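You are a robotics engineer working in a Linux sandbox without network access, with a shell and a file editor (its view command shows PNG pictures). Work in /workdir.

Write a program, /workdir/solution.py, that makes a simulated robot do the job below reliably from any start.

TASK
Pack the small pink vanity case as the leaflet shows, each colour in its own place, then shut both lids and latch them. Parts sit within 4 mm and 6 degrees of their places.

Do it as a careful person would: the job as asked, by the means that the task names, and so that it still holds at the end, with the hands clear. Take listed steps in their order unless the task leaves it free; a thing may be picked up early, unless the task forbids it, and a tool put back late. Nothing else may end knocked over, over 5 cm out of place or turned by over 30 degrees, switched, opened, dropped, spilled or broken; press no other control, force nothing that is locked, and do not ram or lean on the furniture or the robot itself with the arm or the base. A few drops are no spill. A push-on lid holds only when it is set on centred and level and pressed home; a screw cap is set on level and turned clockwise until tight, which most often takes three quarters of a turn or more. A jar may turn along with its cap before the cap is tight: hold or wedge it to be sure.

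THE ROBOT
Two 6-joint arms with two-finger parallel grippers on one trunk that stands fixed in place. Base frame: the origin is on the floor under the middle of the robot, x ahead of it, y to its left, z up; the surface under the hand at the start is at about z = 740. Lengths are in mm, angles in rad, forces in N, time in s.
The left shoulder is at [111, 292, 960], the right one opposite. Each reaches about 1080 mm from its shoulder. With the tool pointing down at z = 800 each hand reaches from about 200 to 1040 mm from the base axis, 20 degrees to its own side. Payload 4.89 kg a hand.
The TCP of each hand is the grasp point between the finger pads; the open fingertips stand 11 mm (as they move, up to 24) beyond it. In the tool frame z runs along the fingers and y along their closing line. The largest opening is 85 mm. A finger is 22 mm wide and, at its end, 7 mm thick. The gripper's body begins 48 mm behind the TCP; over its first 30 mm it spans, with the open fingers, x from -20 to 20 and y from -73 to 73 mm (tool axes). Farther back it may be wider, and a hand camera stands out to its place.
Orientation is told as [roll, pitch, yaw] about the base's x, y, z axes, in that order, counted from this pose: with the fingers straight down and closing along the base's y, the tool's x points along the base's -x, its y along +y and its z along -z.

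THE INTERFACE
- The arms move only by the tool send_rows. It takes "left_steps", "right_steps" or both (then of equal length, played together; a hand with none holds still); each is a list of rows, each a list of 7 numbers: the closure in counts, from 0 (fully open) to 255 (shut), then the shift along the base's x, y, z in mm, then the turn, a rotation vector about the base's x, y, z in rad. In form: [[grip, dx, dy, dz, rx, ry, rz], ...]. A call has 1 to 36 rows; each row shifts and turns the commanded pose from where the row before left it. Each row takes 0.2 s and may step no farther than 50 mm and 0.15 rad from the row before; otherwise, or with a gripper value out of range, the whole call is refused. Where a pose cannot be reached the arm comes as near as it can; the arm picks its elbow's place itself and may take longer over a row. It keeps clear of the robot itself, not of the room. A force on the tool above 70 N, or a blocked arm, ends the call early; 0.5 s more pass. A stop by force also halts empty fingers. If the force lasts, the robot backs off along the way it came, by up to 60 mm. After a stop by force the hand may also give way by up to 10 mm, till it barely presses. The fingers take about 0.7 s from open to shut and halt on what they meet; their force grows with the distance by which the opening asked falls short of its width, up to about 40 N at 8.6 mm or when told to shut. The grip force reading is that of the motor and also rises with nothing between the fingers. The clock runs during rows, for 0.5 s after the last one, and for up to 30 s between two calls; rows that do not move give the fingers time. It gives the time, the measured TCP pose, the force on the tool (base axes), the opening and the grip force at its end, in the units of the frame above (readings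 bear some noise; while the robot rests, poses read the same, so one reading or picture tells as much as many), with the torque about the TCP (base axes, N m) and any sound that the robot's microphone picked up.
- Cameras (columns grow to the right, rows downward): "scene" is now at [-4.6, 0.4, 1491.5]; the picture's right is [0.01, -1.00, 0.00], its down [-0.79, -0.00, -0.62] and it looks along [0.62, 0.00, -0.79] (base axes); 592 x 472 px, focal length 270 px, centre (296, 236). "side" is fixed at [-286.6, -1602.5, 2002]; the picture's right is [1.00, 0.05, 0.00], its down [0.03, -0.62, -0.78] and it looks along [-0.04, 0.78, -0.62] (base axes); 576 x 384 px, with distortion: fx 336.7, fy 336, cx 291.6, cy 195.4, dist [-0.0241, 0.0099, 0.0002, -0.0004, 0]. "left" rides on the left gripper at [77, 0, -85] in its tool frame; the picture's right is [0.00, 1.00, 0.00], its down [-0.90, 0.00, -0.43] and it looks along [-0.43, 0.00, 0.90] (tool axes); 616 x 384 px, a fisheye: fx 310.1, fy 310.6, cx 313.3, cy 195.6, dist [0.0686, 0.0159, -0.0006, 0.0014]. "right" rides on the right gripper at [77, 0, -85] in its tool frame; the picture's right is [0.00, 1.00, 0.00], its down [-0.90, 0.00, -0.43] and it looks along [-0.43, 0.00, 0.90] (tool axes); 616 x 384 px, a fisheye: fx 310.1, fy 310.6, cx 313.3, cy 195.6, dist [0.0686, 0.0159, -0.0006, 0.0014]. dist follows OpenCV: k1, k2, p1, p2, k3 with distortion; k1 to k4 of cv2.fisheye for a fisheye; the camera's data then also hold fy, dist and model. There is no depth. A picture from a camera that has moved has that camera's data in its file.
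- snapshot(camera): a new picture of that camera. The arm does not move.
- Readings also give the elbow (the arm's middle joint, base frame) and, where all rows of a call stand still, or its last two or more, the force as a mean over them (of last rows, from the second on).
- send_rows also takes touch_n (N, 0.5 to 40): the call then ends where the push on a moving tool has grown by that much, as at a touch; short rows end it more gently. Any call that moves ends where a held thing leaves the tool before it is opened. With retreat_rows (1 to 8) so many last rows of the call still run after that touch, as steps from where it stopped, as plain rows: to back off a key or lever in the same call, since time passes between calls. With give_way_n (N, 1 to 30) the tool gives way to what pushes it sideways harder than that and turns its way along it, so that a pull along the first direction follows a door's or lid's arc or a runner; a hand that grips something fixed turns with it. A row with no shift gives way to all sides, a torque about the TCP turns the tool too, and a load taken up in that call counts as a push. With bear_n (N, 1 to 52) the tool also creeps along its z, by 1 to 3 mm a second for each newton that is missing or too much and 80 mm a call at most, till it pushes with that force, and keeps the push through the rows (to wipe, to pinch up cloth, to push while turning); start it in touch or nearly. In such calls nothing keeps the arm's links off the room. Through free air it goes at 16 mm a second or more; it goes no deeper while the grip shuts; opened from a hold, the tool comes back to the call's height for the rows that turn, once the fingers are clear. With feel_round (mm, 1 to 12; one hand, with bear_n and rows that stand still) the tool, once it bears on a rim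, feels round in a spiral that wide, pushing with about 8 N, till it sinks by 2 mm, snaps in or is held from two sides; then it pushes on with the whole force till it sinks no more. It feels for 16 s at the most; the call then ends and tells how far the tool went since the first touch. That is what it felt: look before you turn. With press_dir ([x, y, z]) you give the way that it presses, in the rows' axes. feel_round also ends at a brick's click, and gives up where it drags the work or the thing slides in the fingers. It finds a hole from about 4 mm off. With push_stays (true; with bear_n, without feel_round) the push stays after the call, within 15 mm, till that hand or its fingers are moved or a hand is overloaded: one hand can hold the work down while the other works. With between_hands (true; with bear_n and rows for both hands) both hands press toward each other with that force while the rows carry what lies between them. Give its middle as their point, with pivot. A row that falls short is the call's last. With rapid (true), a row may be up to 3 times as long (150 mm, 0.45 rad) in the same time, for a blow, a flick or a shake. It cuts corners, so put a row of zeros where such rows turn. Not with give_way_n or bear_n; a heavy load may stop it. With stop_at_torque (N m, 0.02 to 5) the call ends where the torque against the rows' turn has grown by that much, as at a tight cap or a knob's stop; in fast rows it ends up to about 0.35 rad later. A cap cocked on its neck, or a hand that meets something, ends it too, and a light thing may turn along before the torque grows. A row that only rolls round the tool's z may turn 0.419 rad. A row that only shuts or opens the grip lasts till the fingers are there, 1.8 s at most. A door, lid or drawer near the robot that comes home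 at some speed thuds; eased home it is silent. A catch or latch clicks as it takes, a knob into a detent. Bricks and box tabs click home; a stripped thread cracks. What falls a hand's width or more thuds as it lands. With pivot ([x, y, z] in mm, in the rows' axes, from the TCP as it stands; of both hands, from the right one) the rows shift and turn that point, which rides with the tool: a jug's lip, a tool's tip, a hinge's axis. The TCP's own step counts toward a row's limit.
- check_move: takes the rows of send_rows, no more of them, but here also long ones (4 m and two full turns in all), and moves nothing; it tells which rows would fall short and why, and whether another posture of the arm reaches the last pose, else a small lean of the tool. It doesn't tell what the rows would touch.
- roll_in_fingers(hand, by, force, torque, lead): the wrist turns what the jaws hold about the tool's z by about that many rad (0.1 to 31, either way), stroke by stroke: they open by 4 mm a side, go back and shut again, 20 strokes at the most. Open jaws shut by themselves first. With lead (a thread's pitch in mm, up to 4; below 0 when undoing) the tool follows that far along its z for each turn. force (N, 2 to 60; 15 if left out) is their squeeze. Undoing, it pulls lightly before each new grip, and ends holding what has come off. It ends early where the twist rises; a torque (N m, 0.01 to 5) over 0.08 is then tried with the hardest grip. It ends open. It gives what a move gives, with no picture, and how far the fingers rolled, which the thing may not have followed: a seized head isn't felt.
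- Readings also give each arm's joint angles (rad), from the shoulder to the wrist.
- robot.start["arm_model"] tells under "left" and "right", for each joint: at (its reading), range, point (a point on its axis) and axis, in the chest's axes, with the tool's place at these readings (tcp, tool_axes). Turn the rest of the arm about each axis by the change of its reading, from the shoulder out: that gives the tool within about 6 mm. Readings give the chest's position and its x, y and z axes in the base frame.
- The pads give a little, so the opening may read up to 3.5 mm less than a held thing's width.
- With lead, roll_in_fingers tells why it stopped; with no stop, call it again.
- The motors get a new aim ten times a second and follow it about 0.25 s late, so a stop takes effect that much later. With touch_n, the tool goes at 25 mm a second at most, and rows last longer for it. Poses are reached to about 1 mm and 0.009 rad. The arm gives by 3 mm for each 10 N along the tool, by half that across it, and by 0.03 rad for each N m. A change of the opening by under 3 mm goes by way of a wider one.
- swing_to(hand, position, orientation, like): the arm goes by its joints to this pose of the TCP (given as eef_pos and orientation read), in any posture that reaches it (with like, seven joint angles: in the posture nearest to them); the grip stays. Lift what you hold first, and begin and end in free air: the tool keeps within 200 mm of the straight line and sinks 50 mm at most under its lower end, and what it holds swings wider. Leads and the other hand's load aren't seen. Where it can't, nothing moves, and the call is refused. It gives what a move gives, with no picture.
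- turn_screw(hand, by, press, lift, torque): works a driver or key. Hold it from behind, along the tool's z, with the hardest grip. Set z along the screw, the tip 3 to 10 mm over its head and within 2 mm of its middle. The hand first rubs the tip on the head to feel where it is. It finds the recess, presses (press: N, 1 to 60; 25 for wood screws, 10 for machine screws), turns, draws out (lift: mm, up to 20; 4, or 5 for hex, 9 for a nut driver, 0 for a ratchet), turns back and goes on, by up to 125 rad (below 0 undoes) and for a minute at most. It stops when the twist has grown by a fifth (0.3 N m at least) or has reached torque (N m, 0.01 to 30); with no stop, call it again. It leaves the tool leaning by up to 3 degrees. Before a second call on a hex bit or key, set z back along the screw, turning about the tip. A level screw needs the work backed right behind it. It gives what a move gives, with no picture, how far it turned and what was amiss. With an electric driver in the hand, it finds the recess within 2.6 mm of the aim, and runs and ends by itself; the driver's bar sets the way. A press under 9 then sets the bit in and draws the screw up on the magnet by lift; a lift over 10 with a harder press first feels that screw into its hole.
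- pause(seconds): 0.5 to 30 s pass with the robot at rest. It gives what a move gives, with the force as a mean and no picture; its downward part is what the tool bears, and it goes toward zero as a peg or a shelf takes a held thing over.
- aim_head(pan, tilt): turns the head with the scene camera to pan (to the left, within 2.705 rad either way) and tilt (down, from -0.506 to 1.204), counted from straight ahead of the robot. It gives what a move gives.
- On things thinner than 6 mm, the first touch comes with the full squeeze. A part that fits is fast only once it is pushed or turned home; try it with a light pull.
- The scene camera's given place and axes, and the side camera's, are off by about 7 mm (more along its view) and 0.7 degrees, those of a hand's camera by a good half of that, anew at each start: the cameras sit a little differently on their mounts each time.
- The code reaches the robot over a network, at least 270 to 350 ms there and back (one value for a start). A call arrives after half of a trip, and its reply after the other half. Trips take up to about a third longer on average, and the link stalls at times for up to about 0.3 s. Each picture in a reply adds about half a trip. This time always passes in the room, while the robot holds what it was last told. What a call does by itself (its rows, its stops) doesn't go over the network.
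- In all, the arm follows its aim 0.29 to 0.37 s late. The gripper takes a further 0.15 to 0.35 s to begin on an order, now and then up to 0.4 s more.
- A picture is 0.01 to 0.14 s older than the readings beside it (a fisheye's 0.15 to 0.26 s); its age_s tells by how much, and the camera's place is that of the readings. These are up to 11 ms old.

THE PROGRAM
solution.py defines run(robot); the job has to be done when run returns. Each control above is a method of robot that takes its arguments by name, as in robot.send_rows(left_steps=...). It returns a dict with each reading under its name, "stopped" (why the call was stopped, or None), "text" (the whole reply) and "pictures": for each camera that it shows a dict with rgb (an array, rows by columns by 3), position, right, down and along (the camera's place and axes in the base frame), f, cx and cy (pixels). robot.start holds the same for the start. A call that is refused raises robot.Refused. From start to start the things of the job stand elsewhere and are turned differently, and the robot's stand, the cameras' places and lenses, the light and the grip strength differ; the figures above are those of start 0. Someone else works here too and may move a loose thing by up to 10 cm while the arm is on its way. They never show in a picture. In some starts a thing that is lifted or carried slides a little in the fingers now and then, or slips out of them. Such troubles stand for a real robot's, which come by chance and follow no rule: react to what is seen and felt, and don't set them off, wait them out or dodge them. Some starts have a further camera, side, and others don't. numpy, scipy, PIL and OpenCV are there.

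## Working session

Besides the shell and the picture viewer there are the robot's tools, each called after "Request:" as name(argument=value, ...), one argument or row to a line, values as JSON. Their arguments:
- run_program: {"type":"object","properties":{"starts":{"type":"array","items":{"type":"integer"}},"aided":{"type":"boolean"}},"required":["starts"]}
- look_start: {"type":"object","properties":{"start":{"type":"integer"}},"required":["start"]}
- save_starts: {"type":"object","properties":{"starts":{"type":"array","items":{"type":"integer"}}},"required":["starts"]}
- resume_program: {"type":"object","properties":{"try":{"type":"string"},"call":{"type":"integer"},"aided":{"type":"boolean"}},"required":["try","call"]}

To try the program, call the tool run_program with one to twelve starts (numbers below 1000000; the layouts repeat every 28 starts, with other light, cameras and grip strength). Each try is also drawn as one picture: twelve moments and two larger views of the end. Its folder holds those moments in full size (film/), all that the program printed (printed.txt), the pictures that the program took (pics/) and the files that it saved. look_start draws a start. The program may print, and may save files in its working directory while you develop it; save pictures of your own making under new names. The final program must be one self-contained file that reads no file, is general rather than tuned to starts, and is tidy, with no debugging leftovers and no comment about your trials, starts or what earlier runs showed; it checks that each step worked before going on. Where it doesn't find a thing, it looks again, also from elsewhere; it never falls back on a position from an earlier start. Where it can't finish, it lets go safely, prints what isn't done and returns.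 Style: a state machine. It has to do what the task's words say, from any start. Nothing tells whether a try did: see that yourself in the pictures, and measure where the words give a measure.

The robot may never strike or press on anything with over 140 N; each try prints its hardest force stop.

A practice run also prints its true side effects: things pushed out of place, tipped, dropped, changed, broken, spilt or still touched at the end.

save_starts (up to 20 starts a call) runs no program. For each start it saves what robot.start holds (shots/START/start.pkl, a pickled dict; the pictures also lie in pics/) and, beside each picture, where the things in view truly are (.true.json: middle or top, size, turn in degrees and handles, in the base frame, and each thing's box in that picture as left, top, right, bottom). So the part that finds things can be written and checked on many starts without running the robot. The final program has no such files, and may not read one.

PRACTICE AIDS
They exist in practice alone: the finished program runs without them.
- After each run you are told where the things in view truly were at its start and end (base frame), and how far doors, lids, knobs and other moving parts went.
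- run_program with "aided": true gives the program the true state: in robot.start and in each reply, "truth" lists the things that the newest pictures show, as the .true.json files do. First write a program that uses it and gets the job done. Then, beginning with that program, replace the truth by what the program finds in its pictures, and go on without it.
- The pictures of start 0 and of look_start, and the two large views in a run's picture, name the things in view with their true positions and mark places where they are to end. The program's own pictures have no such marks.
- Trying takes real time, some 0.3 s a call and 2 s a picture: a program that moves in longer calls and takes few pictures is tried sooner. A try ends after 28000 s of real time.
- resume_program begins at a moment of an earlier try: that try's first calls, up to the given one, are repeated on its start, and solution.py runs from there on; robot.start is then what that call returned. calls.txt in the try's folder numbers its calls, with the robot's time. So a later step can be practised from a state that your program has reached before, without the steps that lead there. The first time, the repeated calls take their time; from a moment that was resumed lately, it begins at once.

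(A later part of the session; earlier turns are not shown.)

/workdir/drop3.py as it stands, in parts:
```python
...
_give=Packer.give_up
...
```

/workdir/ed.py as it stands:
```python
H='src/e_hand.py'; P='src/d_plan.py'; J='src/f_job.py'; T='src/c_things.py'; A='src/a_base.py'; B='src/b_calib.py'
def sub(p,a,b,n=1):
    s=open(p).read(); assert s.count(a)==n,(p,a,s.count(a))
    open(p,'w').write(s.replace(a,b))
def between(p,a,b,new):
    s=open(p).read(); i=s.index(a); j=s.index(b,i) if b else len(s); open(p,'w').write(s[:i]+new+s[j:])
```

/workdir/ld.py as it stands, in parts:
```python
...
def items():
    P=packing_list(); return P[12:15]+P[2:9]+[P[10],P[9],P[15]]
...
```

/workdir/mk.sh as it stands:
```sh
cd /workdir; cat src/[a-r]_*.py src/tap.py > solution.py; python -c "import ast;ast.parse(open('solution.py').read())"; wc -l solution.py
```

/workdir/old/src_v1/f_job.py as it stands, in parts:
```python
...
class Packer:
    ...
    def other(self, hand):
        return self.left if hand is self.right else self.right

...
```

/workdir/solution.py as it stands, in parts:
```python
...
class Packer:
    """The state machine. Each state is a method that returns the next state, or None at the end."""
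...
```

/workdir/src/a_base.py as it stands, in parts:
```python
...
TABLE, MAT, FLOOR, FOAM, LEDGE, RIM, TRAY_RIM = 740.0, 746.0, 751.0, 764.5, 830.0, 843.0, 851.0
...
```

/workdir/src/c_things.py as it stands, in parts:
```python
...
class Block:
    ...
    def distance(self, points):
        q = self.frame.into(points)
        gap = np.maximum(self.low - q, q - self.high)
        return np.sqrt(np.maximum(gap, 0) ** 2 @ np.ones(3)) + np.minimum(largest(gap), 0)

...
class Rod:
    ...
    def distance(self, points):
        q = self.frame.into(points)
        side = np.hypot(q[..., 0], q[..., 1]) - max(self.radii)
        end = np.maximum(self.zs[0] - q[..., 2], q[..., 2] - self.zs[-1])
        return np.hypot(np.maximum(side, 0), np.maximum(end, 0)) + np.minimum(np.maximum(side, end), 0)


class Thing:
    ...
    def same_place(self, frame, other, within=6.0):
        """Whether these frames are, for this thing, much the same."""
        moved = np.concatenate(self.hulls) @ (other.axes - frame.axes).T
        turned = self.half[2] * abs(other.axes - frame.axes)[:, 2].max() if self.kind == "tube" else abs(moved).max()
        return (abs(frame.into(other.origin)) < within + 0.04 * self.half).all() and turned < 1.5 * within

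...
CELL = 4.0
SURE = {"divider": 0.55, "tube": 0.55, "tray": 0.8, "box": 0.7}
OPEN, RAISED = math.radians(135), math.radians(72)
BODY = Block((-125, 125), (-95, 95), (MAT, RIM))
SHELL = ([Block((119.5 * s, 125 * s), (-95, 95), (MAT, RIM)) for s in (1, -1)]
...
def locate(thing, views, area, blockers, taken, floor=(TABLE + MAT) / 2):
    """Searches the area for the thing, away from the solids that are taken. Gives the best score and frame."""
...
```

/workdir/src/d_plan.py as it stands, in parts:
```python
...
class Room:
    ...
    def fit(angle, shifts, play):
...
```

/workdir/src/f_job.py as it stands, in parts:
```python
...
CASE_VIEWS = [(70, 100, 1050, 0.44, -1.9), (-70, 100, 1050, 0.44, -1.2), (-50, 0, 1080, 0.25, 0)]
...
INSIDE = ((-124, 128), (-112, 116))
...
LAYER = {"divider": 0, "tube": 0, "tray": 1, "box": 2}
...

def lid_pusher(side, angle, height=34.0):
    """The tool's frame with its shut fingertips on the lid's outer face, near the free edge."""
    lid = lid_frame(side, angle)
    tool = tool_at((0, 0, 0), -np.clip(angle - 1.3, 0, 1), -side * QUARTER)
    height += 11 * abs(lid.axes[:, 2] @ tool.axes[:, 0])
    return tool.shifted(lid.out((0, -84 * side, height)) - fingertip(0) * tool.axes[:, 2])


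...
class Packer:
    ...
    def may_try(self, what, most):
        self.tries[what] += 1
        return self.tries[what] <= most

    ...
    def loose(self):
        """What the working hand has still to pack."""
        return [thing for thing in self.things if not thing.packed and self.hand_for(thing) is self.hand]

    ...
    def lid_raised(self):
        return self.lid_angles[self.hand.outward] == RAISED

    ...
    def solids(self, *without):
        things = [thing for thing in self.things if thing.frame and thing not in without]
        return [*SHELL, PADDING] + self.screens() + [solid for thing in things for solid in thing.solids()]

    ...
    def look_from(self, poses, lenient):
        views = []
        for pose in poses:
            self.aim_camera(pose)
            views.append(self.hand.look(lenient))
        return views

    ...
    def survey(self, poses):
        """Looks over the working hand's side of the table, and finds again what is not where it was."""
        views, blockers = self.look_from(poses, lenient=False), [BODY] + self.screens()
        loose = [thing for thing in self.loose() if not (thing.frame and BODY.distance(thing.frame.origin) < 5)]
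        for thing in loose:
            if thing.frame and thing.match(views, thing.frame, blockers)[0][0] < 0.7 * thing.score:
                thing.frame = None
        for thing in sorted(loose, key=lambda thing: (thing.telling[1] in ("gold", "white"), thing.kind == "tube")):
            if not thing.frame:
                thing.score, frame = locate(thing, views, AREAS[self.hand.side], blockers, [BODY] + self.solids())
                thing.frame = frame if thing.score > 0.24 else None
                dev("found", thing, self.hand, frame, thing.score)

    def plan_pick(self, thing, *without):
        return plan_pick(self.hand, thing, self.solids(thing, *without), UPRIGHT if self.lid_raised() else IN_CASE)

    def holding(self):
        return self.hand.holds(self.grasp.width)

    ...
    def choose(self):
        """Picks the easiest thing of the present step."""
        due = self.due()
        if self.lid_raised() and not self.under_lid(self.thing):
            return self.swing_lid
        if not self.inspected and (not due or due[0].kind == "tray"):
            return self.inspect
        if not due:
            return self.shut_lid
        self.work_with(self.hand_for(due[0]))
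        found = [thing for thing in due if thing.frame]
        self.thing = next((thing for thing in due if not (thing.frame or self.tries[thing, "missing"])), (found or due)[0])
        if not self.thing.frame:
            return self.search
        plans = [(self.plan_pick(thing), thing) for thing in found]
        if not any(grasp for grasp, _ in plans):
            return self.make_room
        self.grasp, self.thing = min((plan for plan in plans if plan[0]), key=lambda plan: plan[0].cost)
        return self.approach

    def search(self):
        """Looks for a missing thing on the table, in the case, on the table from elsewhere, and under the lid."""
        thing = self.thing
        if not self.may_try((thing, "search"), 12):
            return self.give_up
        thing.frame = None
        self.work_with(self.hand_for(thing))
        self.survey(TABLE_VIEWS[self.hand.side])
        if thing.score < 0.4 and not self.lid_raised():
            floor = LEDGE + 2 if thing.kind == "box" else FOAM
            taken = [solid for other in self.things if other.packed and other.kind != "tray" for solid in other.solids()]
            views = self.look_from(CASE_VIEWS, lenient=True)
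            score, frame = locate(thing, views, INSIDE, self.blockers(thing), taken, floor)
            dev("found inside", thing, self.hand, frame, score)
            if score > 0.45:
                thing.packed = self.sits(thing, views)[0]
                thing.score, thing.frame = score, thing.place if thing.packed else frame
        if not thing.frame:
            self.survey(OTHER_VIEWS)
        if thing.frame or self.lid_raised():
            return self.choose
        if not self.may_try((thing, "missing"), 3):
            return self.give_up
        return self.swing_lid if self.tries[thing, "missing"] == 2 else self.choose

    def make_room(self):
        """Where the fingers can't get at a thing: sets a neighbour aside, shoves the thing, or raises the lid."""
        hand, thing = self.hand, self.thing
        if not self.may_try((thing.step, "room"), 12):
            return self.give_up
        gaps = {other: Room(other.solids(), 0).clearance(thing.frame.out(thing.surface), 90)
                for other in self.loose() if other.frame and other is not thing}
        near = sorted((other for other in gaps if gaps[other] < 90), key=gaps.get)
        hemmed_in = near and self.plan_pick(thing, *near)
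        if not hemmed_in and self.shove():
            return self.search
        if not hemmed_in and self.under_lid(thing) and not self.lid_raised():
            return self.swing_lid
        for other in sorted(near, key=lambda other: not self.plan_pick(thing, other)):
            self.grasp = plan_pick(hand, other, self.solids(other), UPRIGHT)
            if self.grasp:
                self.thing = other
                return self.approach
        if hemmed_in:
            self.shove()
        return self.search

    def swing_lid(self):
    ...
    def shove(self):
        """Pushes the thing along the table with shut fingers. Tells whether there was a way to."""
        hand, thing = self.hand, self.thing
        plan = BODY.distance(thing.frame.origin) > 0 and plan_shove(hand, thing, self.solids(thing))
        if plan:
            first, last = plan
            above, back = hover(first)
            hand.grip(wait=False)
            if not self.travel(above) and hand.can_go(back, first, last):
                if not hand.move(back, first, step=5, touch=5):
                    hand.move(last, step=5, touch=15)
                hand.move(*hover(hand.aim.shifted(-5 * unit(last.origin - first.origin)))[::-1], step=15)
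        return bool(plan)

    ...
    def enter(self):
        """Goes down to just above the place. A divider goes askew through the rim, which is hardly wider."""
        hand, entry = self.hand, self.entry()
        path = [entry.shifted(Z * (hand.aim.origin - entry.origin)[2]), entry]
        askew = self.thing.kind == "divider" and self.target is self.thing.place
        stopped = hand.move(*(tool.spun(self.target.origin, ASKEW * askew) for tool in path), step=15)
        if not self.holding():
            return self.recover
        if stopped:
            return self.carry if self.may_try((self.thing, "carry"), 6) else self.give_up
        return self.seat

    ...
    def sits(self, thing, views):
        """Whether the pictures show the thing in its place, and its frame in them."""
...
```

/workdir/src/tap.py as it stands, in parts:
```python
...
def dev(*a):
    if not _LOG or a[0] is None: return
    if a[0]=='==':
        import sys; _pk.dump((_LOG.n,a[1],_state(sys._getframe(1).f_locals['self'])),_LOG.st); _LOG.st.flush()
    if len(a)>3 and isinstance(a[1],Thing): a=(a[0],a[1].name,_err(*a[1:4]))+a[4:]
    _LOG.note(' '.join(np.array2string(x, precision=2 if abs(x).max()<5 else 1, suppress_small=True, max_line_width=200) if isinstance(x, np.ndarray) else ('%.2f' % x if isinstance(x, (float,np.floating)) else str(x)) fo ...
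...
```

```bash
cd /workdir && grep -h "found inside" runs/*/dev.txt | awk '{$1="";$2=""; print}' | grep -v -e "lip" -e "lacq" -e "tint" | cut -c1-170 | sort | uniq -c | sort -k4,5 | head -60; grep -h "\] found" runs/03[0-3]*/dev.txt runs/02[5-9]*/dev.txt | grep -v inside | grep ERR | awk '{s=$NF; k=$5; if($5=="box")k=$4" box"; print k, s}' | sort -k1,1 -k2,2 | python -c "
import sys,collections,numpy as np
d=collections.defaultdict(list)
for l in sys.stdin:
    *k,s=l.split(); d[' '.join(k)].append(float(s))
for k,v in d.items(): print(k,len(v),np.round(np.percentile(v,[0,3,10,50]),2))"
```

```text
      1   found inside back divider at [-30. -46.5 792.3] ERR [ 10. -47.5 11.3] tilt 19.6/0 dyaw 0.1 0.39
      1   found inside back divider at [-35.3 -46.8 783.3] ERR [ -1.3 -56.8 2.3] tilt 2.5/0 dyaw -0.5 0.69
      1   found inside front divider at [ 27. -97. 794.5] ERR [-91. 214. 19.5] tilt 0.0/14 dyaw 89.0 0.09
      1   found inside front divider at [ 30.9 -97. 794.5] ERR [-87.1 214. 19.5] tilt 0.1/14 dyaw 88.9 0.09
      1   found inside front divider at [ 44.5 101.4 794.5] ERR [-107.5 347.4 11.5] tilt 0.0/90 dyaw -2.0 0.09
      1   found inside front divider at [-101.5 2.2 795.4] ERR [-219.5 313.2 20.4] tilt 4.3/14 dyaw -3.3 0.05
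      1   found inside front divider at [-101.5 2.3 794.4] ERR [-219.5 313.3 19.4] tilt 4.0/14 dyaw -3.3 0.06
      1   found inside front divider at [-34.7 17.2 793.5] ERR [-0.7 7.2 12.5] tilt 0.8/0 dyaw -0.3 0.71
      1   found inside green box NONE 0.00
      1   found inside green box at [ 58.2 42.3 842.9] ERR [ 0.2 -0.7 0.9] tilt 0.8/0 dyaw 0.2 0.73
      1   found inside green box at [ 58.3 42.3 842.9] ERR [ 0.3 -0.7 0.9] tilt 0.6/0 dyaw 0.1 0.74
      1   found inside green box at [ 58.4 42.1 842.7] ERR [ 0.4 -0.9 0.7] tilt 0.8/0 dyaw 0.1 0.77
      1   found inside green box at [ 58.4 42.2 842.3] ERR [ 0.4 -0.8 0.3] tilt 0.8/0 dyaw 0.1 0.76
      1   found inside green box at [ 58.4 42.3 842.6] ERR [ 0.4 -0.7 0.6] tilt 0.7/0 dyaw 0.2 0.75
      1   found inside green box at [ 58.5 42.3 842.3] ERR [ 0.5 -0.7 0.3] tilt 0.7/0 dyaw 0.2 0.77
      1   found inside green box at [-44. -53. 842.1] ERR [-260. 157. 0.1] tilt 0.1/0 dyaw 76.0 0.00
      1   found inside lilac box NONE 0.00
      1   found inside lilac box at [-56.2 51.8 843.9] ERR [ 0.8 -1.2 1.9] tilt 5.2/0 dyaw 0.4 0.52
      1   found inside lilac box at [-56.2 51.8 843.9] ERR [ 0.8 -1.2 1.9] tilt 5.4/0 dyaw 0.4 0.53
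      1   found inside lilac box at [-56.2 52. 843.8] ERR [ 0.8 -1. 1.8] tilt 4.8/0 dyaw 0.5 0.53
      1   found inside lilac box at [-56.3 51.9 843.3] ERR [ 0.7 -1.1 1.3] tilt 4.6/0 dyaw 0.4 0.52
      1   found inside lilac box at [-56.3 52.1 843.4] ERR [ 0.7 -0.9 1.4] tilt 4.9/0 dyaw 0.5 0.53
      1   found inside lilac box at [-56.4 51.8 844. ] ERR [ 0.6 -1.2 2. ] tilt 5.3/0 dyaw 0.4 0.52
      1   found inside lilac box at [-56.4 51.9 843.6] ERR [ 0.6 -1.1 1.6] tilt 4.5/0 dyaw 0.4 0.52
      1   found inside lilac box at [-56.4 52. 843.5] ERR [ 0.6 -1. 1.5] tilt 4.6/0 dyaw 0.5 0.53
      1   found inside lilac box at [-56.5 51.9 843.4] ERR [ 0.5 -1.1 1.4] tilt 4.9/0 dyaw 0.4 0.53
      1   found inside lilac box at [-56.5 52.2 842.6] ERR [ 0.5 -0.8 0.6] tilt 3.6/0 dyaw 0.5 0.52
      1   found inside lilac box at [-56.5 52.2 842.9] ERR [ 0.5 -0.8 0.9] tilt 3.6/0 dyaw 0.5 0.53
      1   found inside lilac box at [-56.6 52.7 841.9] ERR [ 0.4 -0.3 -0.1] tilt 0.5/0 dyaw 0.5 0.85
      1   found inside white box at [-26.3 -60.3 853.8] ERR [ 14.7 -78.3 -17.2] tilt 7.2/11 dyaw -9.0 0.48
      1   found inside white box at [-27.1 -77.6 839.2] ERR [ -54.1 -190.6 -16.8] tilt 0.9/13 dyaw 0.3 0.42
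      1   found inside white box at [-54.9 -62.3 852.4] ERR [-14.9 -79.3 -18.6] tilt 7.4/11 dyaw -3.8 0.53
      1   found inside white box at [-59.1 -75.9 843.2] ERR [ -86.1 -188.9 -12.8] tilt 7.0/13 dyaw -0.7 0.41
      1   found inside white box at [-59.2 -65.5 840. ] ERR [-18.2 -83.5 -31. ] tilt 7.2/11 dyaw -9.1 0.48
      1   found inside white box at [-60.8 -77.1 839.8] ERR [ -87.8 -190.1 -16.2] tilt 1.7/13 dyaw -1.2 0.45
      1   found inside white box at [-60.9 -77. 840.3] ERR [ -87.9 -190. -15.7] tilt 1.8/13 dyaw -1.2 0.40
      1   found inside white box at [-61. -77.3 839.6] ERR [ -88. -190.3 -16.4] tilt 0.4/13 dyaw -0.3 0.47
      1   found inside white box at [-61.1 -77.1 840. ] ERR [ -88.1 -190.1 -16. ] tilt 0.9/13 dyaw -0.7 0.45
      1   found inside white box at [-77.1 -76.6 840.7] ERR [-104.1 -189.6 -15.3] tilt 2.1/13 dyaw -1.4 0.42
      1   found inside white box at [-77.2 -76.3 840.9] ERR [-104.2 -189.3 -15.1] tilt 1.6/13 dyaw -1.1 0.40
      1   found inside white box at [-77.3 -76.7 840.6] ERR [-104.3 -189.7 -15.4] tilt 1.8/13 dyaw -1.0 0.41
      1   found inside white box at [-78.3 68.3 833.7] ERR [-103.3 -35.7 -24.3] tilt 2.7/21 dyaw -10.7 0.51
at 33 [0.66 0.87 0.91 0.92]
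divider 103 [0.09 0.1  0.31 0.67]
green box 27 [0.5  0.55 0.62 0.76]
lemon box 27 [0.62 0.67 0.73 0.82]
lilac box 29 [0.59 0.63 0.68 0.74]
lip 103 [0.37 0.42 0.45 0.55]
nail 75 [0.51 0.56 0.6  0.69]
skin 52 [0.43 0.47 0.48 0.57]
white box 38 [0.6  0.61 0.62 0.84]
```

```bash
cd /workdir && export OMP_NUM_THREADS=1 OPENBLAS_NUM_THREADS=1 && cat > tmp.py <<'EOF'
from ed import *
sub(J,'''        if thing.score < 0.4 and not self.lid_raised():
            floor = LEDGE + 2 if thing.kind == "box" else FOAM
            taken = [solid for other in self.things if other.packed and other.kind != "tray" for solid in other.solids()]
            views = self.look_from(CASE_VIEWS, lenient=True)
            score, frame = locate(thing, views, INSIDE, self.blockers(thing), taken, floor)
            dev("found inside", thing, self.hand, frame, score)
            if score > 0.45:
                thing.packed = self.sits(thing, views)[0]
                thing.score, thing.frame = score, thing.place if thing.packed else frame
''','''        if thing.score < FAIR * SURE[thing.kind] and not self.lid_raised():
            self.search_case(thing)
''')
sub(J,'''    def plan_pick(self, thing, *without):''','''    def search_case(self, thing):
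        """Looks for the thing in and on the case."""
        views, blockers = self.look_from(CASE_VIEWS, lenient=True), self.blockers(thing)
        taken = [solid for other in self.things if other.packed and other.kind != "tray" for solid in other.solids()]
        floor = LEDGE + 2 if LAYER[thing.kind] else FOAM
        score, frame = max((locate(thing, views, INSIDE, blockers, taken, floor + rise) for rise in (0, 25)),
                           key=lambda fit: fit[0])
        dev("found inside", thing, self.hand, frame, score)
        if score > FAIR * SURE[thing.kind]:
            thing.packed = thing.same_place(thing.place, frame) and self.sits(thing, views)[0]
            thing.score, thing.frame = score, thing.place if thing.packed else frame

    def plan_pick(self, thing, *without):''')
sub(T,'''"tray": 0.8, "box": 0.7}
''','''"tray": 0.8, "box": 0.7}
FAIR = 0.82
''')
sub(J,'''def lid_pusher(''','''def over_case(thing):
    return thing.frame and (BODY.distance(thing.frame.origin) < 5 or thing.frame.origin[2] > RIM)


def lid_pusher(''')
sub(J,'''if not (thing.frame and BODY.distance(thing.frame.origin) < 5)]''','''if not over_case(thing)]''')
sub(J,'''        """Picks the easiest thing of the present step."""''','''        """Picks the easiest thing of the present step; before the others, one that lies astray in the case."""''')
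sub(J,'''        found = [thing for thing in due if thing.frame]
''','''        found = [thing for thing in due if over_case(thing)] or [thing for thing in due if thing.frame]
''')
sub(J,'''        plan = BODY.distance(thing.frame.origin) > 0 and plan_shove''','''        plan = not over_case(thing) and plan_shove''')
sub(J,'''        if hemmed_in:
            self.shove()
        return self.search
''','''        return self.search if hemmed_in and self.shove() or self.may_try((thing, "stuck"), 3) else self.give_up
''')
sub(J,'''for other in self.loose() if other.frame and other is not thing}
        near =''','''for other in self.loose() if other.frame and other is not thing and not over_case(thing)}
        near =''')
sub(J,'''for tool in path), step=15)
        if not self.holding():''','''for tool in path), step=5, touch=12)
        if not self.holding():''')
EOF
PYTHONPATH=. python tmp.py && grep -n "def under_lid" -A2 src/f_job.py; cat drop3.py; cat rs.py
```

```text
98:    def under_lid(self, thing):
99-        return thing.frame and abs(thing.frame.origin[0]) < 150 and 95 < thing.frame.origin[1] * self.hand.outward < 225
100-

import random as _rnd
_send,_carry,_search,_choose=Hand.send,Packer.carry,Packer.search,Packer.choose
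_D={'y':None,'steps':collections.Counter()}
def _s(self,rows,**o):
    if _D['y'] is not None and len(rows)>3 and self.side=='left':
        y=self.tool.origin[1]+np.cumsum([r[2] for r in rows]); k=int(np.argmax(y<_D['y'])) if (y<_D['y']).any() else len(rows)-3
        k=max(k-1,3)
        rows=[[20 if i>=k else r[0]]+r[1:] for i,r in enumerate(rows)][:k+5]; _D['y']=None
        r=_send(self,rows,**o); self.aim=self.tool; return False
    return _send(self,rows,**o)
def _c(self):
    t=self.thing; R=_D.setdefault('R',_rnd.Random(int(self.right.mount[0]*1e6)))
    if t.kind in('tube','box') and t in self.due() and not self.tries[t,'devseen']:
        self.tries[t,'devseen']=1
        if _D['steps'][t.step]<(2 if t.kind=='box' else 1) and R.random()<(0.6 if len(self.due())>1 else 1):
            _D['steps'][t.step]+=1; _D['y']=R.uniform(40,220); dev('DEVDROP',t.name,_D['y'])
    return _carry(self)
def _se(self):
    C=self.left.case.origin; t=self.thing; seen={}
    _n=_LOG.put
    def put(name,k,r):
        _n(name,k,r)
        for x in r.get('truth') or []:
            if r['pictures'] and (_TN.get(t.name) or t.name.split()[1]) in x['name']: seen[tuple(x['centre'])]=x
    _LOG.put=put; r=_search(self); _LOG.put=_n
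    for x in seen.values():
        c=np.array(x['centre'])-C
        if not any(o is not t and o.frame and np.linalg.norm(o.frame.origin-c)<6 for o in self.things): dev('LANDED',t.name,c,'tilt',x['tilt'],'yaw',x['yaw'])
    return r
def _g(self):
    t=self.thing
    if self.held or t.packed or self.lid_raised(): return _give(self)
    dev('GAVEUP',t.name); t.packed=True; t.frame=None; self.things.remove(t); self.thing=self.things[0]; self.tries[t.step,'room']=0
    return self.choose
_give=Packer.give_up
Hand.send,Packer.carry,Packer.search,Packer.give_up=_s,_c,_se,_g
_c.__name__,_se.__name__,_g.__name__='carry','search','give_up'
Packer.shut_lid=lambda self: None
"""python rs.py <dir> <call> <tail.py>: solution.py that starts from the state logged at that call; tail defines go(p)"""
import sys,pickle,glob
S=[]
with open(sys.argv[1]+'/states.pkl','rb') as f:
    while True:
        try: S.append(pickle.load(f))
        except Exception: break
n=int(sys.argv[2]); s=[x for x in S if x[0]==n][0]; print('state',s[0],s[1])
import numpy as np
if not isinstance(s[2]['foot'],tuple) or np.shape(s[2]['foot'][0])!=(3,): s[2]['foot']=(np.array([220,0,740.]),np.eye(3))
src=''.join(open(f).read() for f in sorted(glob.glob('src/[a-r]_*.py'))+['src/tap.py'])
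tail=open(sys.argv[3]).read() if len(sys.argv)>3 else 'def go(p):\n    p.find_case=getattr(p,%r); p.run()\n'%s[1]
src+='\n'+tail+'''
def _run(robot):
    s=_pk.loads(%r)
    robot.start=dict(s['hands'][0][5],**s['hands'][1][5])
    p=Packer(robot); _restore(p,s); go(p)
'''%pickle.dumps(s[2])
open('solution.py','w').write(src)
```

```bash
cd /workdir && cat > tmp.py <<'EOF'
from ed import *
sub(J,'''and other is not thing and not over_case(thing)}''','''and other is not thing}''')
sub(J,'''for tool in path), step=5, touch=12)''','''for tool in path), step=15, touch=12)''')
EOF
PYTHONPATH=. python tmp.py && cat >> drop3.py <<'EOF'
_ch0=Packer.choose
def _ch(self):
    if self.hand.reply['t']>1500: dev('TIMEUP'); return None
    return _ch0(self)
_ch.__name__='choose'; Packer.choose=_ch
def _g(self):
    dev('GAVEUP',self.thing.name); return _give(self)
_g.__name__='give_up'; Packer.give_up=_g
EOF
sh mk.sh && cat drop3.py >> solution.py
```

```text
1785 solution.py
```

Request:
run_program(
  starts=[1,3,4],
  aided=true,
)

```text
start 1: the program ran to its end; ended at 418 s after 178 calls; force stops 0; side effects: none; picture: runs/035_start1/film.png
truly, at the start (base frame, mm): case divider middle [596.0, -367.0, 776.0], turned -90.0 degrees; case divider middle [634.0, -367.0, 776.0], turned -90.0 degrees; matte lip colour middle [632.0, 425.0, 776.0], turned -81.0 degrees; matte lip colour middle [475.0, 315.0, 782.0], turned 157.0 degrees; matte lip colour middle [620.0, 273.0, 782.0], turned 59.0 degrees; matte lip colour middle [699.0, 346.0, 751.0], turned 91.0 degrees; nail lacquer middle [536.0, 288.0, 782.0], turned 166.0 degrees; nail lacquer middle [587.0, 326.0, 782.0], turned -65.0 degrees; nail lacquer middle [531.0, 449.0, 776.0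], turned 134.0 degrees; skin tint middle [463.0, 458.0, 776.0], turned -150.0 degrees; skin tint middle [320.0, 264.0, 782.0], turned -137.0 degrees; small lift-out tray middle [413.0, -456.0, 766.0], turned -13.0 degrees; wispy lash box middle [348.0, 486.0, 750.0], turned 20.0 degrees; cotton pad box middle [774.0, 222.0, 750.0], turned 83.0 degrees; brow palette middle [593.0, 219.0, 756.0], turned -90.0 degrees; hoop earring box middle [483.0, 221.0, 756.0], turned -90.0 degrees
truly, at the end (base frame, mm): case divider middle [523.0, -44.0, 781.0], turned 90.0 degrees; case divider middle [443.0, -44.0, 781.0], turned 90.0 degrees; matte lip colour middle [632.0, 425.0, 776.0], turned -81.0 degrees; matte lip colour middle [549.0, 26.0, 790.0], turned -143.0 degrees; matte lip colour middle [620.0, 273.0, 782.0], turned 59.0 degrees; matte lip colour middle [699.0, 346.0, 751.0], turned 91.0 degrees; nail lacquer middle [536.0, 288.0, 782.0], turned 166.0 degrees; nail lacquer middle [587.0, 326.0, 782.0], turned -65.0 degrees; nail lacquer middle [531.0, 449.0, 776.0], turned 134.0 degrees; skin tint middle [463.0, 458.0, 776.0], turned -150.0 degrees; skin tint middle [320.0, 264.0, 782.0], turned -137.0 degrees; small lift-out tray middle [413.0, -456.0, 766.0], turned -13.0 degrees; wispy lash box middle [348.0, 486.0, 750.0], turned 20.0 degrees; cotton pad box middle [774.0, 222.0, 750.0], turned 83.0 degrees; brow palette middle [593.0, 219.0, 756.0], turned -90.0 degrees; hoop earring box middle [483.0, 221.0, 756.0], turned -90.0 degrees
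Not done: red lip colour, pink lip colour, purple lip colour, orange lip colour, teal nail lacquer, yellow nail lacquer, blue nail lacquer, cream skin tint, brown skin tint, tray, green box, lemon box, lilac box, white box, left lid, right lid, back latch, front latch

start 3: the program ran to its end; ended at 463 s after 199 calls; force stops 0; side effects: none; picture: runs/035_start3/film.png
truly, at the start (base frame, mm): case divider middle [696.0, -367.0, 776.0], turned -90.0 degrees; case divider middle [734.0, -367.0, 776.0], turned -90.0 degrees; matte lip colour middle [561.0, 162.0, 782.0], turned 4.0 degrees; matte lip colour middle [394.0, 57.0, 776.0], turned 69.0 degrees; matte lip colour middle [430.0, 16.0, 782.0], turned -67.0 degrees; matte lip colour middle [425.0, 337.0, 782.0], turned 127.0 degrees; nail lacquer middle [424.0, 129.0, 782.0], turned 59.0 degrees; nail lacquer middle [553.0, 461.0, 776.0], turned -16.0 degrees; nail lacquer middle [509.0, 248.0, 782.0], turned -14.0 degrees; skin tint middle [509.0, 375.0, 782.0], turned -16.0 degrees; skin tint middle [586.0, 319.0, 782.0], turned 25.0 degrees; small lift-out tray middle [542.0, -448.0, 766.0], turned 1.0 degrees; wispy lash box middle [745.0, 379.0, 756.0], turned -106.0 degrees; cotton pad box middle [693.0, 296.0, 756.0], turned -90.0 degrees; brow palette middle [726.0, 200.0, 756.0], turned 163.0 degrees; hoop earring box middle [701.0, 467.0, 750.0], turned -71.0 degrees
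truly, at the end (base frame, mm): case divider middle [623.0, -44.0, 781.0], turned 90.0 degrees; case divider middle [543.0, -46.0, 781.0], turned 90.0 degrees; matte lip colour middle [508.0, -27.0, 776.0], turned 151.0 degrees; matte lip colour middle [663.0, -66.0, 787.0], turned -67.0 degrees; matte lip colour middle [425.0, 337.0, 782.0], turned 127.0 degrees; nail lacquer middle [424.0, 129.0, 782.0], turned 59.0 degrees; nail lacquer middle [553.0, 461.0, 776.0], turned -16.0 degrees; nail lacquer middle [509.0, 248.0, 782.0], turned -14.0 degrees; skin tint middle [509.0, 375.0, 782.0], turned -16.0 degrees; skin tint middle [586.0, 319.0, 782.0], turned 25.0 degrees; small lift-out tray middle [542.0, -448.0, 766.0], turned 1.0 degrees; wispy lash box middle [745.0, 379.0, 756.0], turned -106.0 degrees; cotton pad box middle [693.0, 296.0, 756.0], turned -90.0 degrees; brow palette middle [726.0, 200.0, 756.0], turned 163.0 degrees; hoop earring box middle [701.0, 467.0, 750.0], turned -71.0 degrees; vanity case front latch middle [508.0, -231.0, 841.0], turned to 120.0 degrees (shut 0.0, open 120.0)
truly, parts that move: vanity case plain lid turns from 0 (shut) to 135 (open) degrees: 135 at the start, 135 to 135 on the way, 135 at the end; vanity case handle lid turns from 0 (shut) to 135 (open) degrees: 135 at the start, 135 to 135 on the way, 135 at the end; vanity case front latch turns from 0 (shut) to 120 (open) degrees: 120 at the start, 120 to 120 on the way, 120 at the end
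Not done: red lip colour, pink lip colour, orange lip colour, teal nail lacquer, yellow nail lacquer, blue nail lacquer, cream skin tint, brown skin tint, tray, green box, lemon box, lilac box, white box, left lid, right lid, back latch, front latch

start 4: the program ran to its end; ended at 724 s after 308 calls; force stops 0; side effects: none; picture: runs/035_start4/film.png
truly, at the start (base frame, mm): case divider middle [546.0, -367.0, 776.0], turned -90.0 degrees; case divider middle [584.0, -367.0, 776.0], turned -90.0 degrees; matte lip colour middle [245.0, 177.0, 776.0], turned 171.0 degrees; matte lip colour middle [272.0, 111.0, 782.0], turned 116.0 degrees; matte lip colour middle [333.0, 205.0, 782.0], turned -69.0 degrees; matte lip colour middle [241.0, 400.0, 776.0], turned -115.0 degrees; nail lacquer middle [603.0, 470.0, 776.0], turned 123.0 degrees; nail lacquer middle [597.0, 118.0, 782.0], turned 7.0 degrees; nail lacquer middle [358.0, 262.0, 782.0], turned -54.0 degrees; skin tint middle [659.0, 198.0, 776.0], turned 26.0 degrees; skin tint middle [451.0, 184.0, 782.0], turned 175.0 degrees; small lift-out tray middle [381.0, -334.0, 766.0], turned -177.0 degrees; wispy lash box middle [449.0, 451.0, 753.0], turned -169.0 degrees; cotton pad box middle [567.0, 293.0, 756.0], turned -36.0 degrees; brow palette middle [323.0, 413.0, 755.0], turned -104.0 degrees; hoop earring box middle [435.0, 254.0, 756.0], turned -5.0 degrees
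truly, at the end (base frame, mm): case divider middle [473.0, -45.0, 781.0], turned 90.0 degrees; case divider middle [393.0, -45.0, 781.0], turned 90.0 degrees; matte lip colour middle [513.0, 17.0, 787.0], turned 50.0 degrees; matte lip colour middle [514.0, -23.0, 787.0], turned 101.0 degrees; matte lip colour middle [514.0, -66.0, 787.0], turned -10.0 degrees; matte lip colour middle [376.0, 89.0, 757.0], turned 170.0 degrees; nail lacquer middle [603.0, 470.0, 776.0], turned 123.0 degrees; nail lacquer middle [597.0, 118.0, 782.0], turned 7.0 degrees; nail lacquer middle [358.0, 262.0, 782.0], turned -54.0 degrees; skin tint middle [659.0, 198.0, 776.0], turned 26.0 degrees; skin tint middle [682.0, 375.0, 776.0], turned -169.0 degrees; small lift-out tray middle [381.0, -334.0, 766.0], turned -177.0 degrees; wispy lash box middle [449.0, 451.0, 753.0], turned -169.0 degrees; cotton pad box middle [567.0, 293.0, 756.0], turned -36.0 degrees; brow palette middle [323.0, 413.0, 755.0], turned -104.0 degrees; hoop earring box middle [435.0, 254.0, 756.0], turned -5.0 degrees
truly, parts that move: vanity case plain lid turns from 0 (shut) to 135 (open) degrees: 135 at the start, 71.7 to 135 on the way, 71.7 at the end; vanity case handle lid turns from 0 (shut) to 135 (open) degrees: 135 at the start, 135 to 135 on the way, 135 at the end; vanity case rear latch turns from 0 (shut) to 120 (open) degrees: 120 at the start, 120 to 120 on the way, 120 at the end; vanity case front latch turns from 0 (shut) to 120 (open) degrees: 120 at the start, 120 to 120 on the way, 120 at the end
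Not done: orange lip colour, teal nail lacquer, yellow nail lacquer, blue nail lacquer, cream skin tint, brown skin tint, tray, green box, lemon box, lilac box, white box, left lid, right lid, back latch, front latch
```

```bash
cd /workdir; for s in 1 3 4; do echo "--- $s"; awk '/DEVDROP/{f=1} f' runs/035_start$s/dev.txt | grep -v -e "others" -e "fits" -e nominal -e "ends" | cut -c1-190 | head -70; done
```

```text
--- 1
[93 228] DEVDROP pink lip colour 88.93
[94 232] heard: thud
[94 232] MISS [ 0.1  0.7 17.2]
[95 234] == recover pink lip colour
[95 234] DROPPED pink lip colour [ 81.1  21.6 959.8]
[96 236] == search pink lip colour
[110 260] found pink lip colour at [ 231.2 -116.3  777.8] ERR [ 165.2 -187.3  -12.2] tilt 0.0/35 dyaw 0.0 0.12
[110 260] cpu 2.8
[116 274] found inside pink lip colour at [ 65.7  70.7 793.1] ERR [-0.3 -0.3  3.1] tilt 34.4/35 dyaw 0.0 0.80
[116 274] LANDED pink lip colour [ 65.3  71.1 790. ] tilt 35 yaw -143.00
[116 274] == choose pink lip colour
[116 274] plan pink lip colour NONE
[116 274] == make_room pink lip colour
[116 274] == search pink lip colour
[116 274] cpu 3.9
[130 303] found pink lip colour at [ 230.9 -117.3  778.8] ERR [ 164.9 -188.3  -11.2] tilt 0.0/35 dyaw 0.0 0.10
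[130 303] cpu 3.0
[136 318] found inside pink lip colour at [ 65.9  70.6 792.9] ERR [-0.1 -0.4  2.9] tilt 34.4/35 dyaw 0.0 0.79
[136 318] LANDED pink lip colour [ 65.3  71.1 790. ] tilt 35 yaw -143.00
[136 318] == choose pink lip colour
[136 318] plan pink lip colour NONE
[136 318] == make_room pink lip colour
[136 318] == search pink lip colour
[136 318] cpu 7.2
[150 349] found pink lip colour at [ 237.8 -110.8  779.3] ERR [ 171.8 -181.8  -10.7] tilt 0.0/35 dyaw 0.0 0.16
[150 349] cpu 3.4
[156 364] found inside pink lip colour at [ 65.8  70.7 793. ] ERR [-0.2 -0.3  3. ] tilt 34.4/35 dyaw 0.0 0.80
[156 364] LANDED pink lip colour [ 65.3  71.1 790. ] tilt 35 yaw -143.00
[156 364] == choose pink lip colour
[156 364] plan pink lip colour NONE
[156 364] == make_room pink lip colour
[156 364] == search pink lip colour
[156 364] cpu 4.1
[170 393] found pink lip colour at [250.  25. 779.] ERR [184. -46. -11.] tilt 0.1/35 dyaw 0.0 0.18
[170 393] cpu 2.6
[176 406] found inside pink lip colour at [ 65.7  70.6 793.4] ERR [-0.3 -0.4  3.4] tilt 34.3/35 dyaw 0.0 0.81
[176 406] LANDED pink lip colour [ 65.3  71.1 790. ] tilt 35 yaw -143.00
[176 406] == choose pink lip colour
[176 406] plan pink lip colour NONE
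[176 406] == make_room pink lip colour
[176 406] == give_up pink lip colour
[176 406] GAVEUP pink lip colour
[176 406] cpu 4.8
[177 414] == clear_away pink lip colour
--- 3
[95 230] DEVDROP pink lip colour 137.65
[96 233] heard: thud
[96 233] MISS [-22.6   6.9  19.1]
[97 236] == recover pink lip colour
[97 236] DROPPED pink lip colour [ 56.4  27.9 960.7]
[98 237] == search pink lip colour
[112 261] found pink lip colour at [274.7  35.9 779.6] ERR [ 296.7 -171.1   -2.4] tilt 0.0/0 dyaw 0.0 0.16
[112 261] cpu 2.9
[118 275] found inside pink lip colour at [-75.6  17.2 777.5] ERR [-0.6 -0.8  1.5] tilt 92.1/90 dyaw 0.0 0.80
[118 275] LANDED pink lip colour [-74.5  17.2 776. ] tilt 90 yaw 151.00
[118 275] == choose pink lip colour
[118 275] plan pink lip colour NONE
[118 275] == make_room pink lip colour
[118 275] plan pink lip colour NONE
[118 275] plan pink lip colour NONE
[118 275] plan purple lip colour 1 2.09 0.32 1.85 41.50 [ 0.  0. 15.]
[118 275] == approach purple lip colour
[118 275] cpu 8.3
[121 287] hover purple lip colour at [-151.4   60.8  780.6] ERR [ 1.6 -0.2 -1.4] tilt 0.1/0 dyaw 0.0 0.60 [ 1.46  0.74 -1.05]
[122 291] == lift purple lip colour
[123 293] grip 22.10 [-0.26 -2.32 -0.78]
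[124 296] == carry purple lip colour
[126 299] == measure purple lip colour
[128 299] held purple lip colour at [ 80.4 -22.2 901. ] ERR [ 0.4 -0.2 -1. ] tilt 0.2/0 dyaw 0.0 [-0.38  0.   -0.34] 0.05 22.10
[128 299] == enter purple lip colour
[129 306] == seat purple lip colour
[132 312] STOP stopped in row 11 (left hand): the force on the tool changed by as much as was asked; the commanded pose now l
[132 312] seat [0. 0. 0.] [ 0.14 -0.19 -0.39]
[132 312] == release purple lip colour
[135 318] == check purple lip colour
[137 320] sits purple lip colour at [ 81.  -20.6 787. ] ERR [1.  0.4 0. ] tilt 0.0/0 dyaw 0.0 0.52 [0.02 0.43 0.  ] 1
[137 320] == choose purple lip colour
[137 320] plan pink lip colour NONE
[137 320] == make_room pink lip colour
[137 320] == search pink lip colour
[151 345] found pink lip colour at [281.1  61.1 778.9] ERR [201.1  82.1  -8.1] tilt 0.0/0 dyaw 0.0 0.21
[151 345] cpu 3.3
[157 360] found inside pink lip colour at [-75.7  17.2 777.5] ERR [-0.7 -0.8  1.5] tilt 92.1/90 dyaw 0.0 0.81
[157 360] LANDED pink lip colour [-74.5  17.2 776. ] tilt 90 yaw 151.00
[157 360] == choose pink lip colour
[157 360] plan pink lip colour NONE
[157 360] == make_room pink lip colour
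[157 360] == search pink lip colour
[157 360] cpu 7.1
[171 391] found pink lip colour NONE 0.00
[171 391] cpu 3.1
[177 406] found inside pink lip colour at [-75.7  17.3 777.9] ERR [-0.7 -0.7  1.9] tilt 92.2/90 dyaw 0.0 0.79
[177 406] LANDED pink lip colour [-74.5  17.2 776. ] tilt 90 yaw 151.00
[177 406] == choose pink lip colour
[177 406] plan pink lip colour NONE
[177 406] == make_room pink lip colour
[177 406] == search pink lip colour
[177 406] cpu 6.5
[191 437] found pink lip colour NONE 0.00
[191 437] cpu 2.5
[197 451] found inside pink lip colour at [-75.5  17.3 777.7] ERR [-0.5 -0.7  1.7] tilt 92.3/90 dyaw 0.0 0.80
[197 451] LANDED pink lip colour [-74.5  17.2 776. ] tilt 90 yaw 151.00
[197 451] == choose pink lip colour
[197 451] plan pink lip colour NONE
[197 451] == make_room pink lip colour
[197 451] == give_up pink lip colour
[197 451] GAVEUP pink lip colour
[197 451] cpu 6.1
[198 459] == clear_away pink lip colour
--- 4
[145 345] DEVDROP orange lip colour 198.95
[146 349] heard: thud
[146 349] MISS [-84.3 161.  101.7]
[147 351] == recover orange lip colour
[147 351] DROPPED orange lip colour [  -8.6  107.4 1041.6]
[148 353] == search orange lip colour
[162 376] found orange lip colour at [-53.1 155.6 756.9] ERR [ 3.9 21.6 -0.1] tilt 88.8/90 dyaw 0.0 0.05
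[162 376] cpu 2.1
[168 389] found inside orange lip colour NONE 0.00
[178 413] found orange lip colour at [-24.6 158.  754.5] ERR [32.4 24.  -2.5] tilt 89.4/90 dyaw 0.0 0.06
[178 413] LANDED orange lip colour [-57.3 134.  757. ] tilt 90 yaw 170.00
[178 413] == choose orange lip colour
[178 413] == search orange lip colour
[192 442] found orange lip colour at [-56.5 167.6 775.7] ERR [ 0.5 33.6 18.7] tilt 0.0/90 dyaw 0.0 0.05
[198 455] found inside orange lip colour at [-47.8 119.3 814.8] ERR [  9.2 -14.7  57.8] tilt 25.3/90 dyaw 0.0 0.18
[208 480] found orange lip colour at [-21.2 166.6 753.4] ERR [35.8 32.6 -3.6] tilt 89.1/90 dyaw 0.0 0.07
[208 480] LANDED orange lip colour [-57.3 134.  757. ] tilt 90 yaw 170.00
[208 480] == swing_lid orange lip colour
[208 480] cpu 2.4
[211 495] swung [ 1.17  1.94 -0.33] [-0.6, 1.7, 0.3]
[212 497] == search orange lip colour
[226 524] found orange lip colour at [-57.  133.3 757.6] ERR [ 0.  -0.7  0.6] tilt 90.6/90 dyaw 0.0 0.64
[226 524] LANDED orange lip colour [-57.3 134.  757. ] tilt 90 yaw 170.00
[226 524] == choose orange lip colour
[226 524] plan orange lip colour NONE
[226 524] == make_room orange lip colour
[226 524] plan orange lip colour NONE
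[226 524] plan orange lip colour NONE
[226 524] plan brown skin tint 1 0.00 0.01 1.79 44 [ 0.  0. 15.]
[226 524] == approach brown skin tint
[226 524] cpu 4.3
[229 532] hover brown skin tint at [ 18.5 229.1 781.9] ERR [ 0.5  0.1 -0.1] tilt 0.2/0 dyaw 0.0 0.62 [ 0.15  0.34 -1.13]
[230 536] == lift brown skin tint
[231 538] grip 23.60 [ 0.01  1.38 -1.83]
[232 541] == carry brown skin tint
[234 544] == measure brown skin tint
[236 544] held brown skin tint at [251.  421.  899.3] ERR [ 1.  -0.  -0.7] tilt 0.5/1 dyaw 0.0 [-0.3   0.    0.82] 0.07 23.60
[236 544] == enter brown skin tint
[237 551] == seat brown skin tint
[240 558] STOP stopped in row 13 (left hand): the force on the tool changed by as much as was asked; the commanded pose now l
[240 558] seat [0. 0. 0.] [ 0.41  0.18 -0.25]
[240 558] == release brown skin tint
[243 564] == choose brown skin tint
[243 564] == swing_lid brown skin tint
[245 576] swung [ 0.08  0.13 -0.54] [-0.9, -1.0, -0.5]
[246 579] == choose brown skin tint
[246 579] plan orange lip colour NONE
[246 579] == make_room orange lip colour
[246 579] == swing_lid orange lip colour
[249 592] swung [-1.03  0.34 -0.43] [0.1, 1.2, 0.3]
[250 595] == search orange lip colour
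[264 621] found orange lip colour at [-57.  133.2 757.4] ERR [ 0.  -0.8  0.4] tilt 90.9/90 dyaw 0.0 0.64
[264 621] LANDED orange lip colour [-57.3 134.  757. ] tilt 90 yaw 170.00
[264 621] == choose orange lip colour
[264 621] plan orange lip colour NONE
[264 621] == make_room orange lip colour
[264 621] == search orange lip colour
[264 621] cpu 4.6
[278 652] found orange lip colour at [-57.1 133.1 757.4] ERR [-0.1 -0.9  0.4] tilt 90.6/90 dyaw 0.0 0.64
[278 652] LANDED orange lip colour [-57.3 134.  757. ] tilt 90 yaw 170.00
[278 652] == choose orange lip colour
[278 652] plan orange lip colour NONE
[278 652] == make_room orange lip colour
[278 652] == search orange lip colour
[278 652] cpu 3.9
[292 683] found orange lip colour at [-57.1 133.1 757.5] ERR [-0.1 -0.9  0.5] tilt 90.6/90 dyaw 0.0 0.62
[292 683] LANDED orange lip colour [-57.3 134.  757. ] tilt 90 yaw 170.00
[292 683] == choose orange lip colour
[292 683] plan orange lip colour NONE
[292 683] == make_room orange lip colour
```

```bash
cd /workdir && cat ds.sh; ls runs | cut -d_ -f1 | uniq -c | tr '\n' ' '; echo; for d in runs/*; do if [ -f $d/dev.txt ] && ! grep -q DEVDROP $d/dev.txt; then awk -v d=${d#runs/} '/DROPPED/{n=$0; name=$4" "$5; f=1; next} f&&/found/&&index($0,name)&&$NF>0.35{print d, substr(n,1,70), "->", substr($0,index($0," at ")); f=0} END{if(f)print d,n,"-> none"}' $d/dev.txt; fi; done | cut -c1-190
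```

```text
for d in runs/$1*; do echo "# $d $(tail -1 $d/printed.txt | cut -c1-100)"; grep -E "DEVDROP|DROPPED|LANDED|GAVEUP|found|AMISS|Trace|Error|shove|swung|== release|force on the tool (was|rose|above)" $d/dev.txt | awk '/DEVDROP|DROPPED/{on=1} on{print} /== release/{on=0}' | sed 's/  */ /g' | cut -c1-140 | awk '{k=$0; sub(/^\[[0-9 ]*\] /,"",k); if (k ~ /LANDED/ && s[k]++) next; if (k ~ /^found/ && $NF<0.3) next; print}'; done
      1 002       1 004       1 005       1 006       1 007       1 008       1 009       3 010       1 011       1 012       1 013      12 014       2 015       1 016       2 017       6 018      12 019       1 020       1 021       8 022       1 023       1 025      12 026       1 027       4 028       1 029      12 030       1 031       1 032       1 033       4 034       3 035 
017_start41 [341 928] DROPPED yellow nail lacquer [-24.7 375.8 941.4] ->  at [-25.3 375.4 783.2] ERR [ 0.7 -0.6  1.2] tilt 0.2/0 dyaw 0.0 0.63
017_start41 [551 1343] DROPPED cream skin tint [  44.6  210.1 1037.5] ->  at [146.3 346.6 783.3] ERR [ 1.3 -0.4  1.3] tilt 0.2/0 dyaw 0.0 0.50
017_start41 [634 1520] DROPPED green box [ 86.9 387.9 873.1] ->  at [ 88.6 387.4 756. ] ERR [ 1.6 -0.6 -0. ] tilt 0.9/0 dyaw -0.1 0.66
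018_start47 [256 541] DROPPED blue nail lacquer [265.1 395.3 870.5] ->  at [280.1 399.2 755.1] ERR [1.1 0.2 0.1] tilt 90.4/90 dyaw 0.0 0.90
018_start48 [215 486] DROPPED blue nail lacquer [-82.3 244.5 916.4] ->  at [-100.3  378.5  760.1] ERR [-0.3  0.5  0.1] tilt 87.6/90 dyaw 0.0 0.77
018_start48 [383 849] DROPPED lilac box [  8.5 261.  871.4] ->  at [  8.9 261.8 755.7] ERR [ 0.9 -0.2 -0.3] tilt 0.1/0 dyaw 0.5 0.70
019_start50 [127 296] DROPPED pink lip colour [-130.4  240.8  915.9] ->  at [-128.5  241.1  782.7] ERR [1.5 0.1 0.7] tilt 0.1/0 dyaw 0.0 0.42
019_start50 [256 566] DROPPED cream skin tint [-127.9  312.7  918.3] ->  at [-130.   312.4  782.3] ERR [ 2.  -0.6  0.3] tilt 0.0/0 dyaw 0.0 0.50
019_start50 [276 610] DROPPED cream skin tint [-102.2  156.3 1040.7] ->  at [-113.2  247.1  762.8] ERR [ 1.8  0.1 -1.2] tilt 89.8/90 dyaw 0.0 0.52
019_start50 [319 703] DROPPED cream skin tint [-28.5 374.7 800.7] ->  at [-40.4 375.3 764.2] ERR [2.6 0.3 1.2] tilt 91.3/90 dyaw 0.0 0.48
019_start52 [215 475] DROPPED brown skin tint [  -9.3   88.2 1039.7] ->  at [ 57.2 141.9 763.8] ERR [-1.8  0.9 -0.2] tilt 90.4/90 dyaw 0.0 0.57
019_start56 [299 665] DROPPED lilac box [-110.2  526.5  872.8] ->  at [-111.7  528.3  749. ] ERR [ 1.3  0.3 -1. ] tilt 1.2/0 dyaw -0.5 0.81
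019_start59 [209 457] DROPPED red lip colour [  10.5  166.3 1040.5] ->  at [-17.3 216.7 783.1] ERR [-0.3 -0.3  1.1] tilt 0.2/0 dyaw 0.0 0.53
019_start60 [360 760] DROPPED white box [ 21.5 117.7 960.1] ->  at [ 99.3 265.3 756. ] ERR [-0.7  0.3  0. ] tilt 0.5/0 dyaw 0.1 0.84
026_start101 [55 137] DROPPED front divider [  99.8 -232.   999.2] -> none
026_start92 [94 233] DROPPED purple lip colour [-158.3  502.3  921.8] ->  at [-130.2  477.9  753.9] ERR [ 0.8 -1.1 -0.1] tilt 85.6/86 dyaw 0.0 0.66
030_start107 [372 824] DROPPED lilac box [ 14.5 111.2 960.5] ->  at [140.3 233.2 756.1] ERR [0.3 0.2 0.1] tilt 0.3/0 dyaw -0.4 0.69
030_start111 [262 567] DROPPED tray [ -55.4 -388.4  883.6] -> none
030_start113 [147 344] DROPPED orange lip colour [246.1 391.  870.3] ->  at [218.4 391.9 751.1] ERR [ 0.4 -0.1  0.1] tilt 91.6/90 dyaw 0.0 0.83
030_start113 [357 800] DROPPED white box [262.3 270.9 874.2] ->  at [292.3 266.7 749.6] ERR [ 0.3 -0.3 -0.4] tilt 0.4/0 dyaw 0.3 0.83
```

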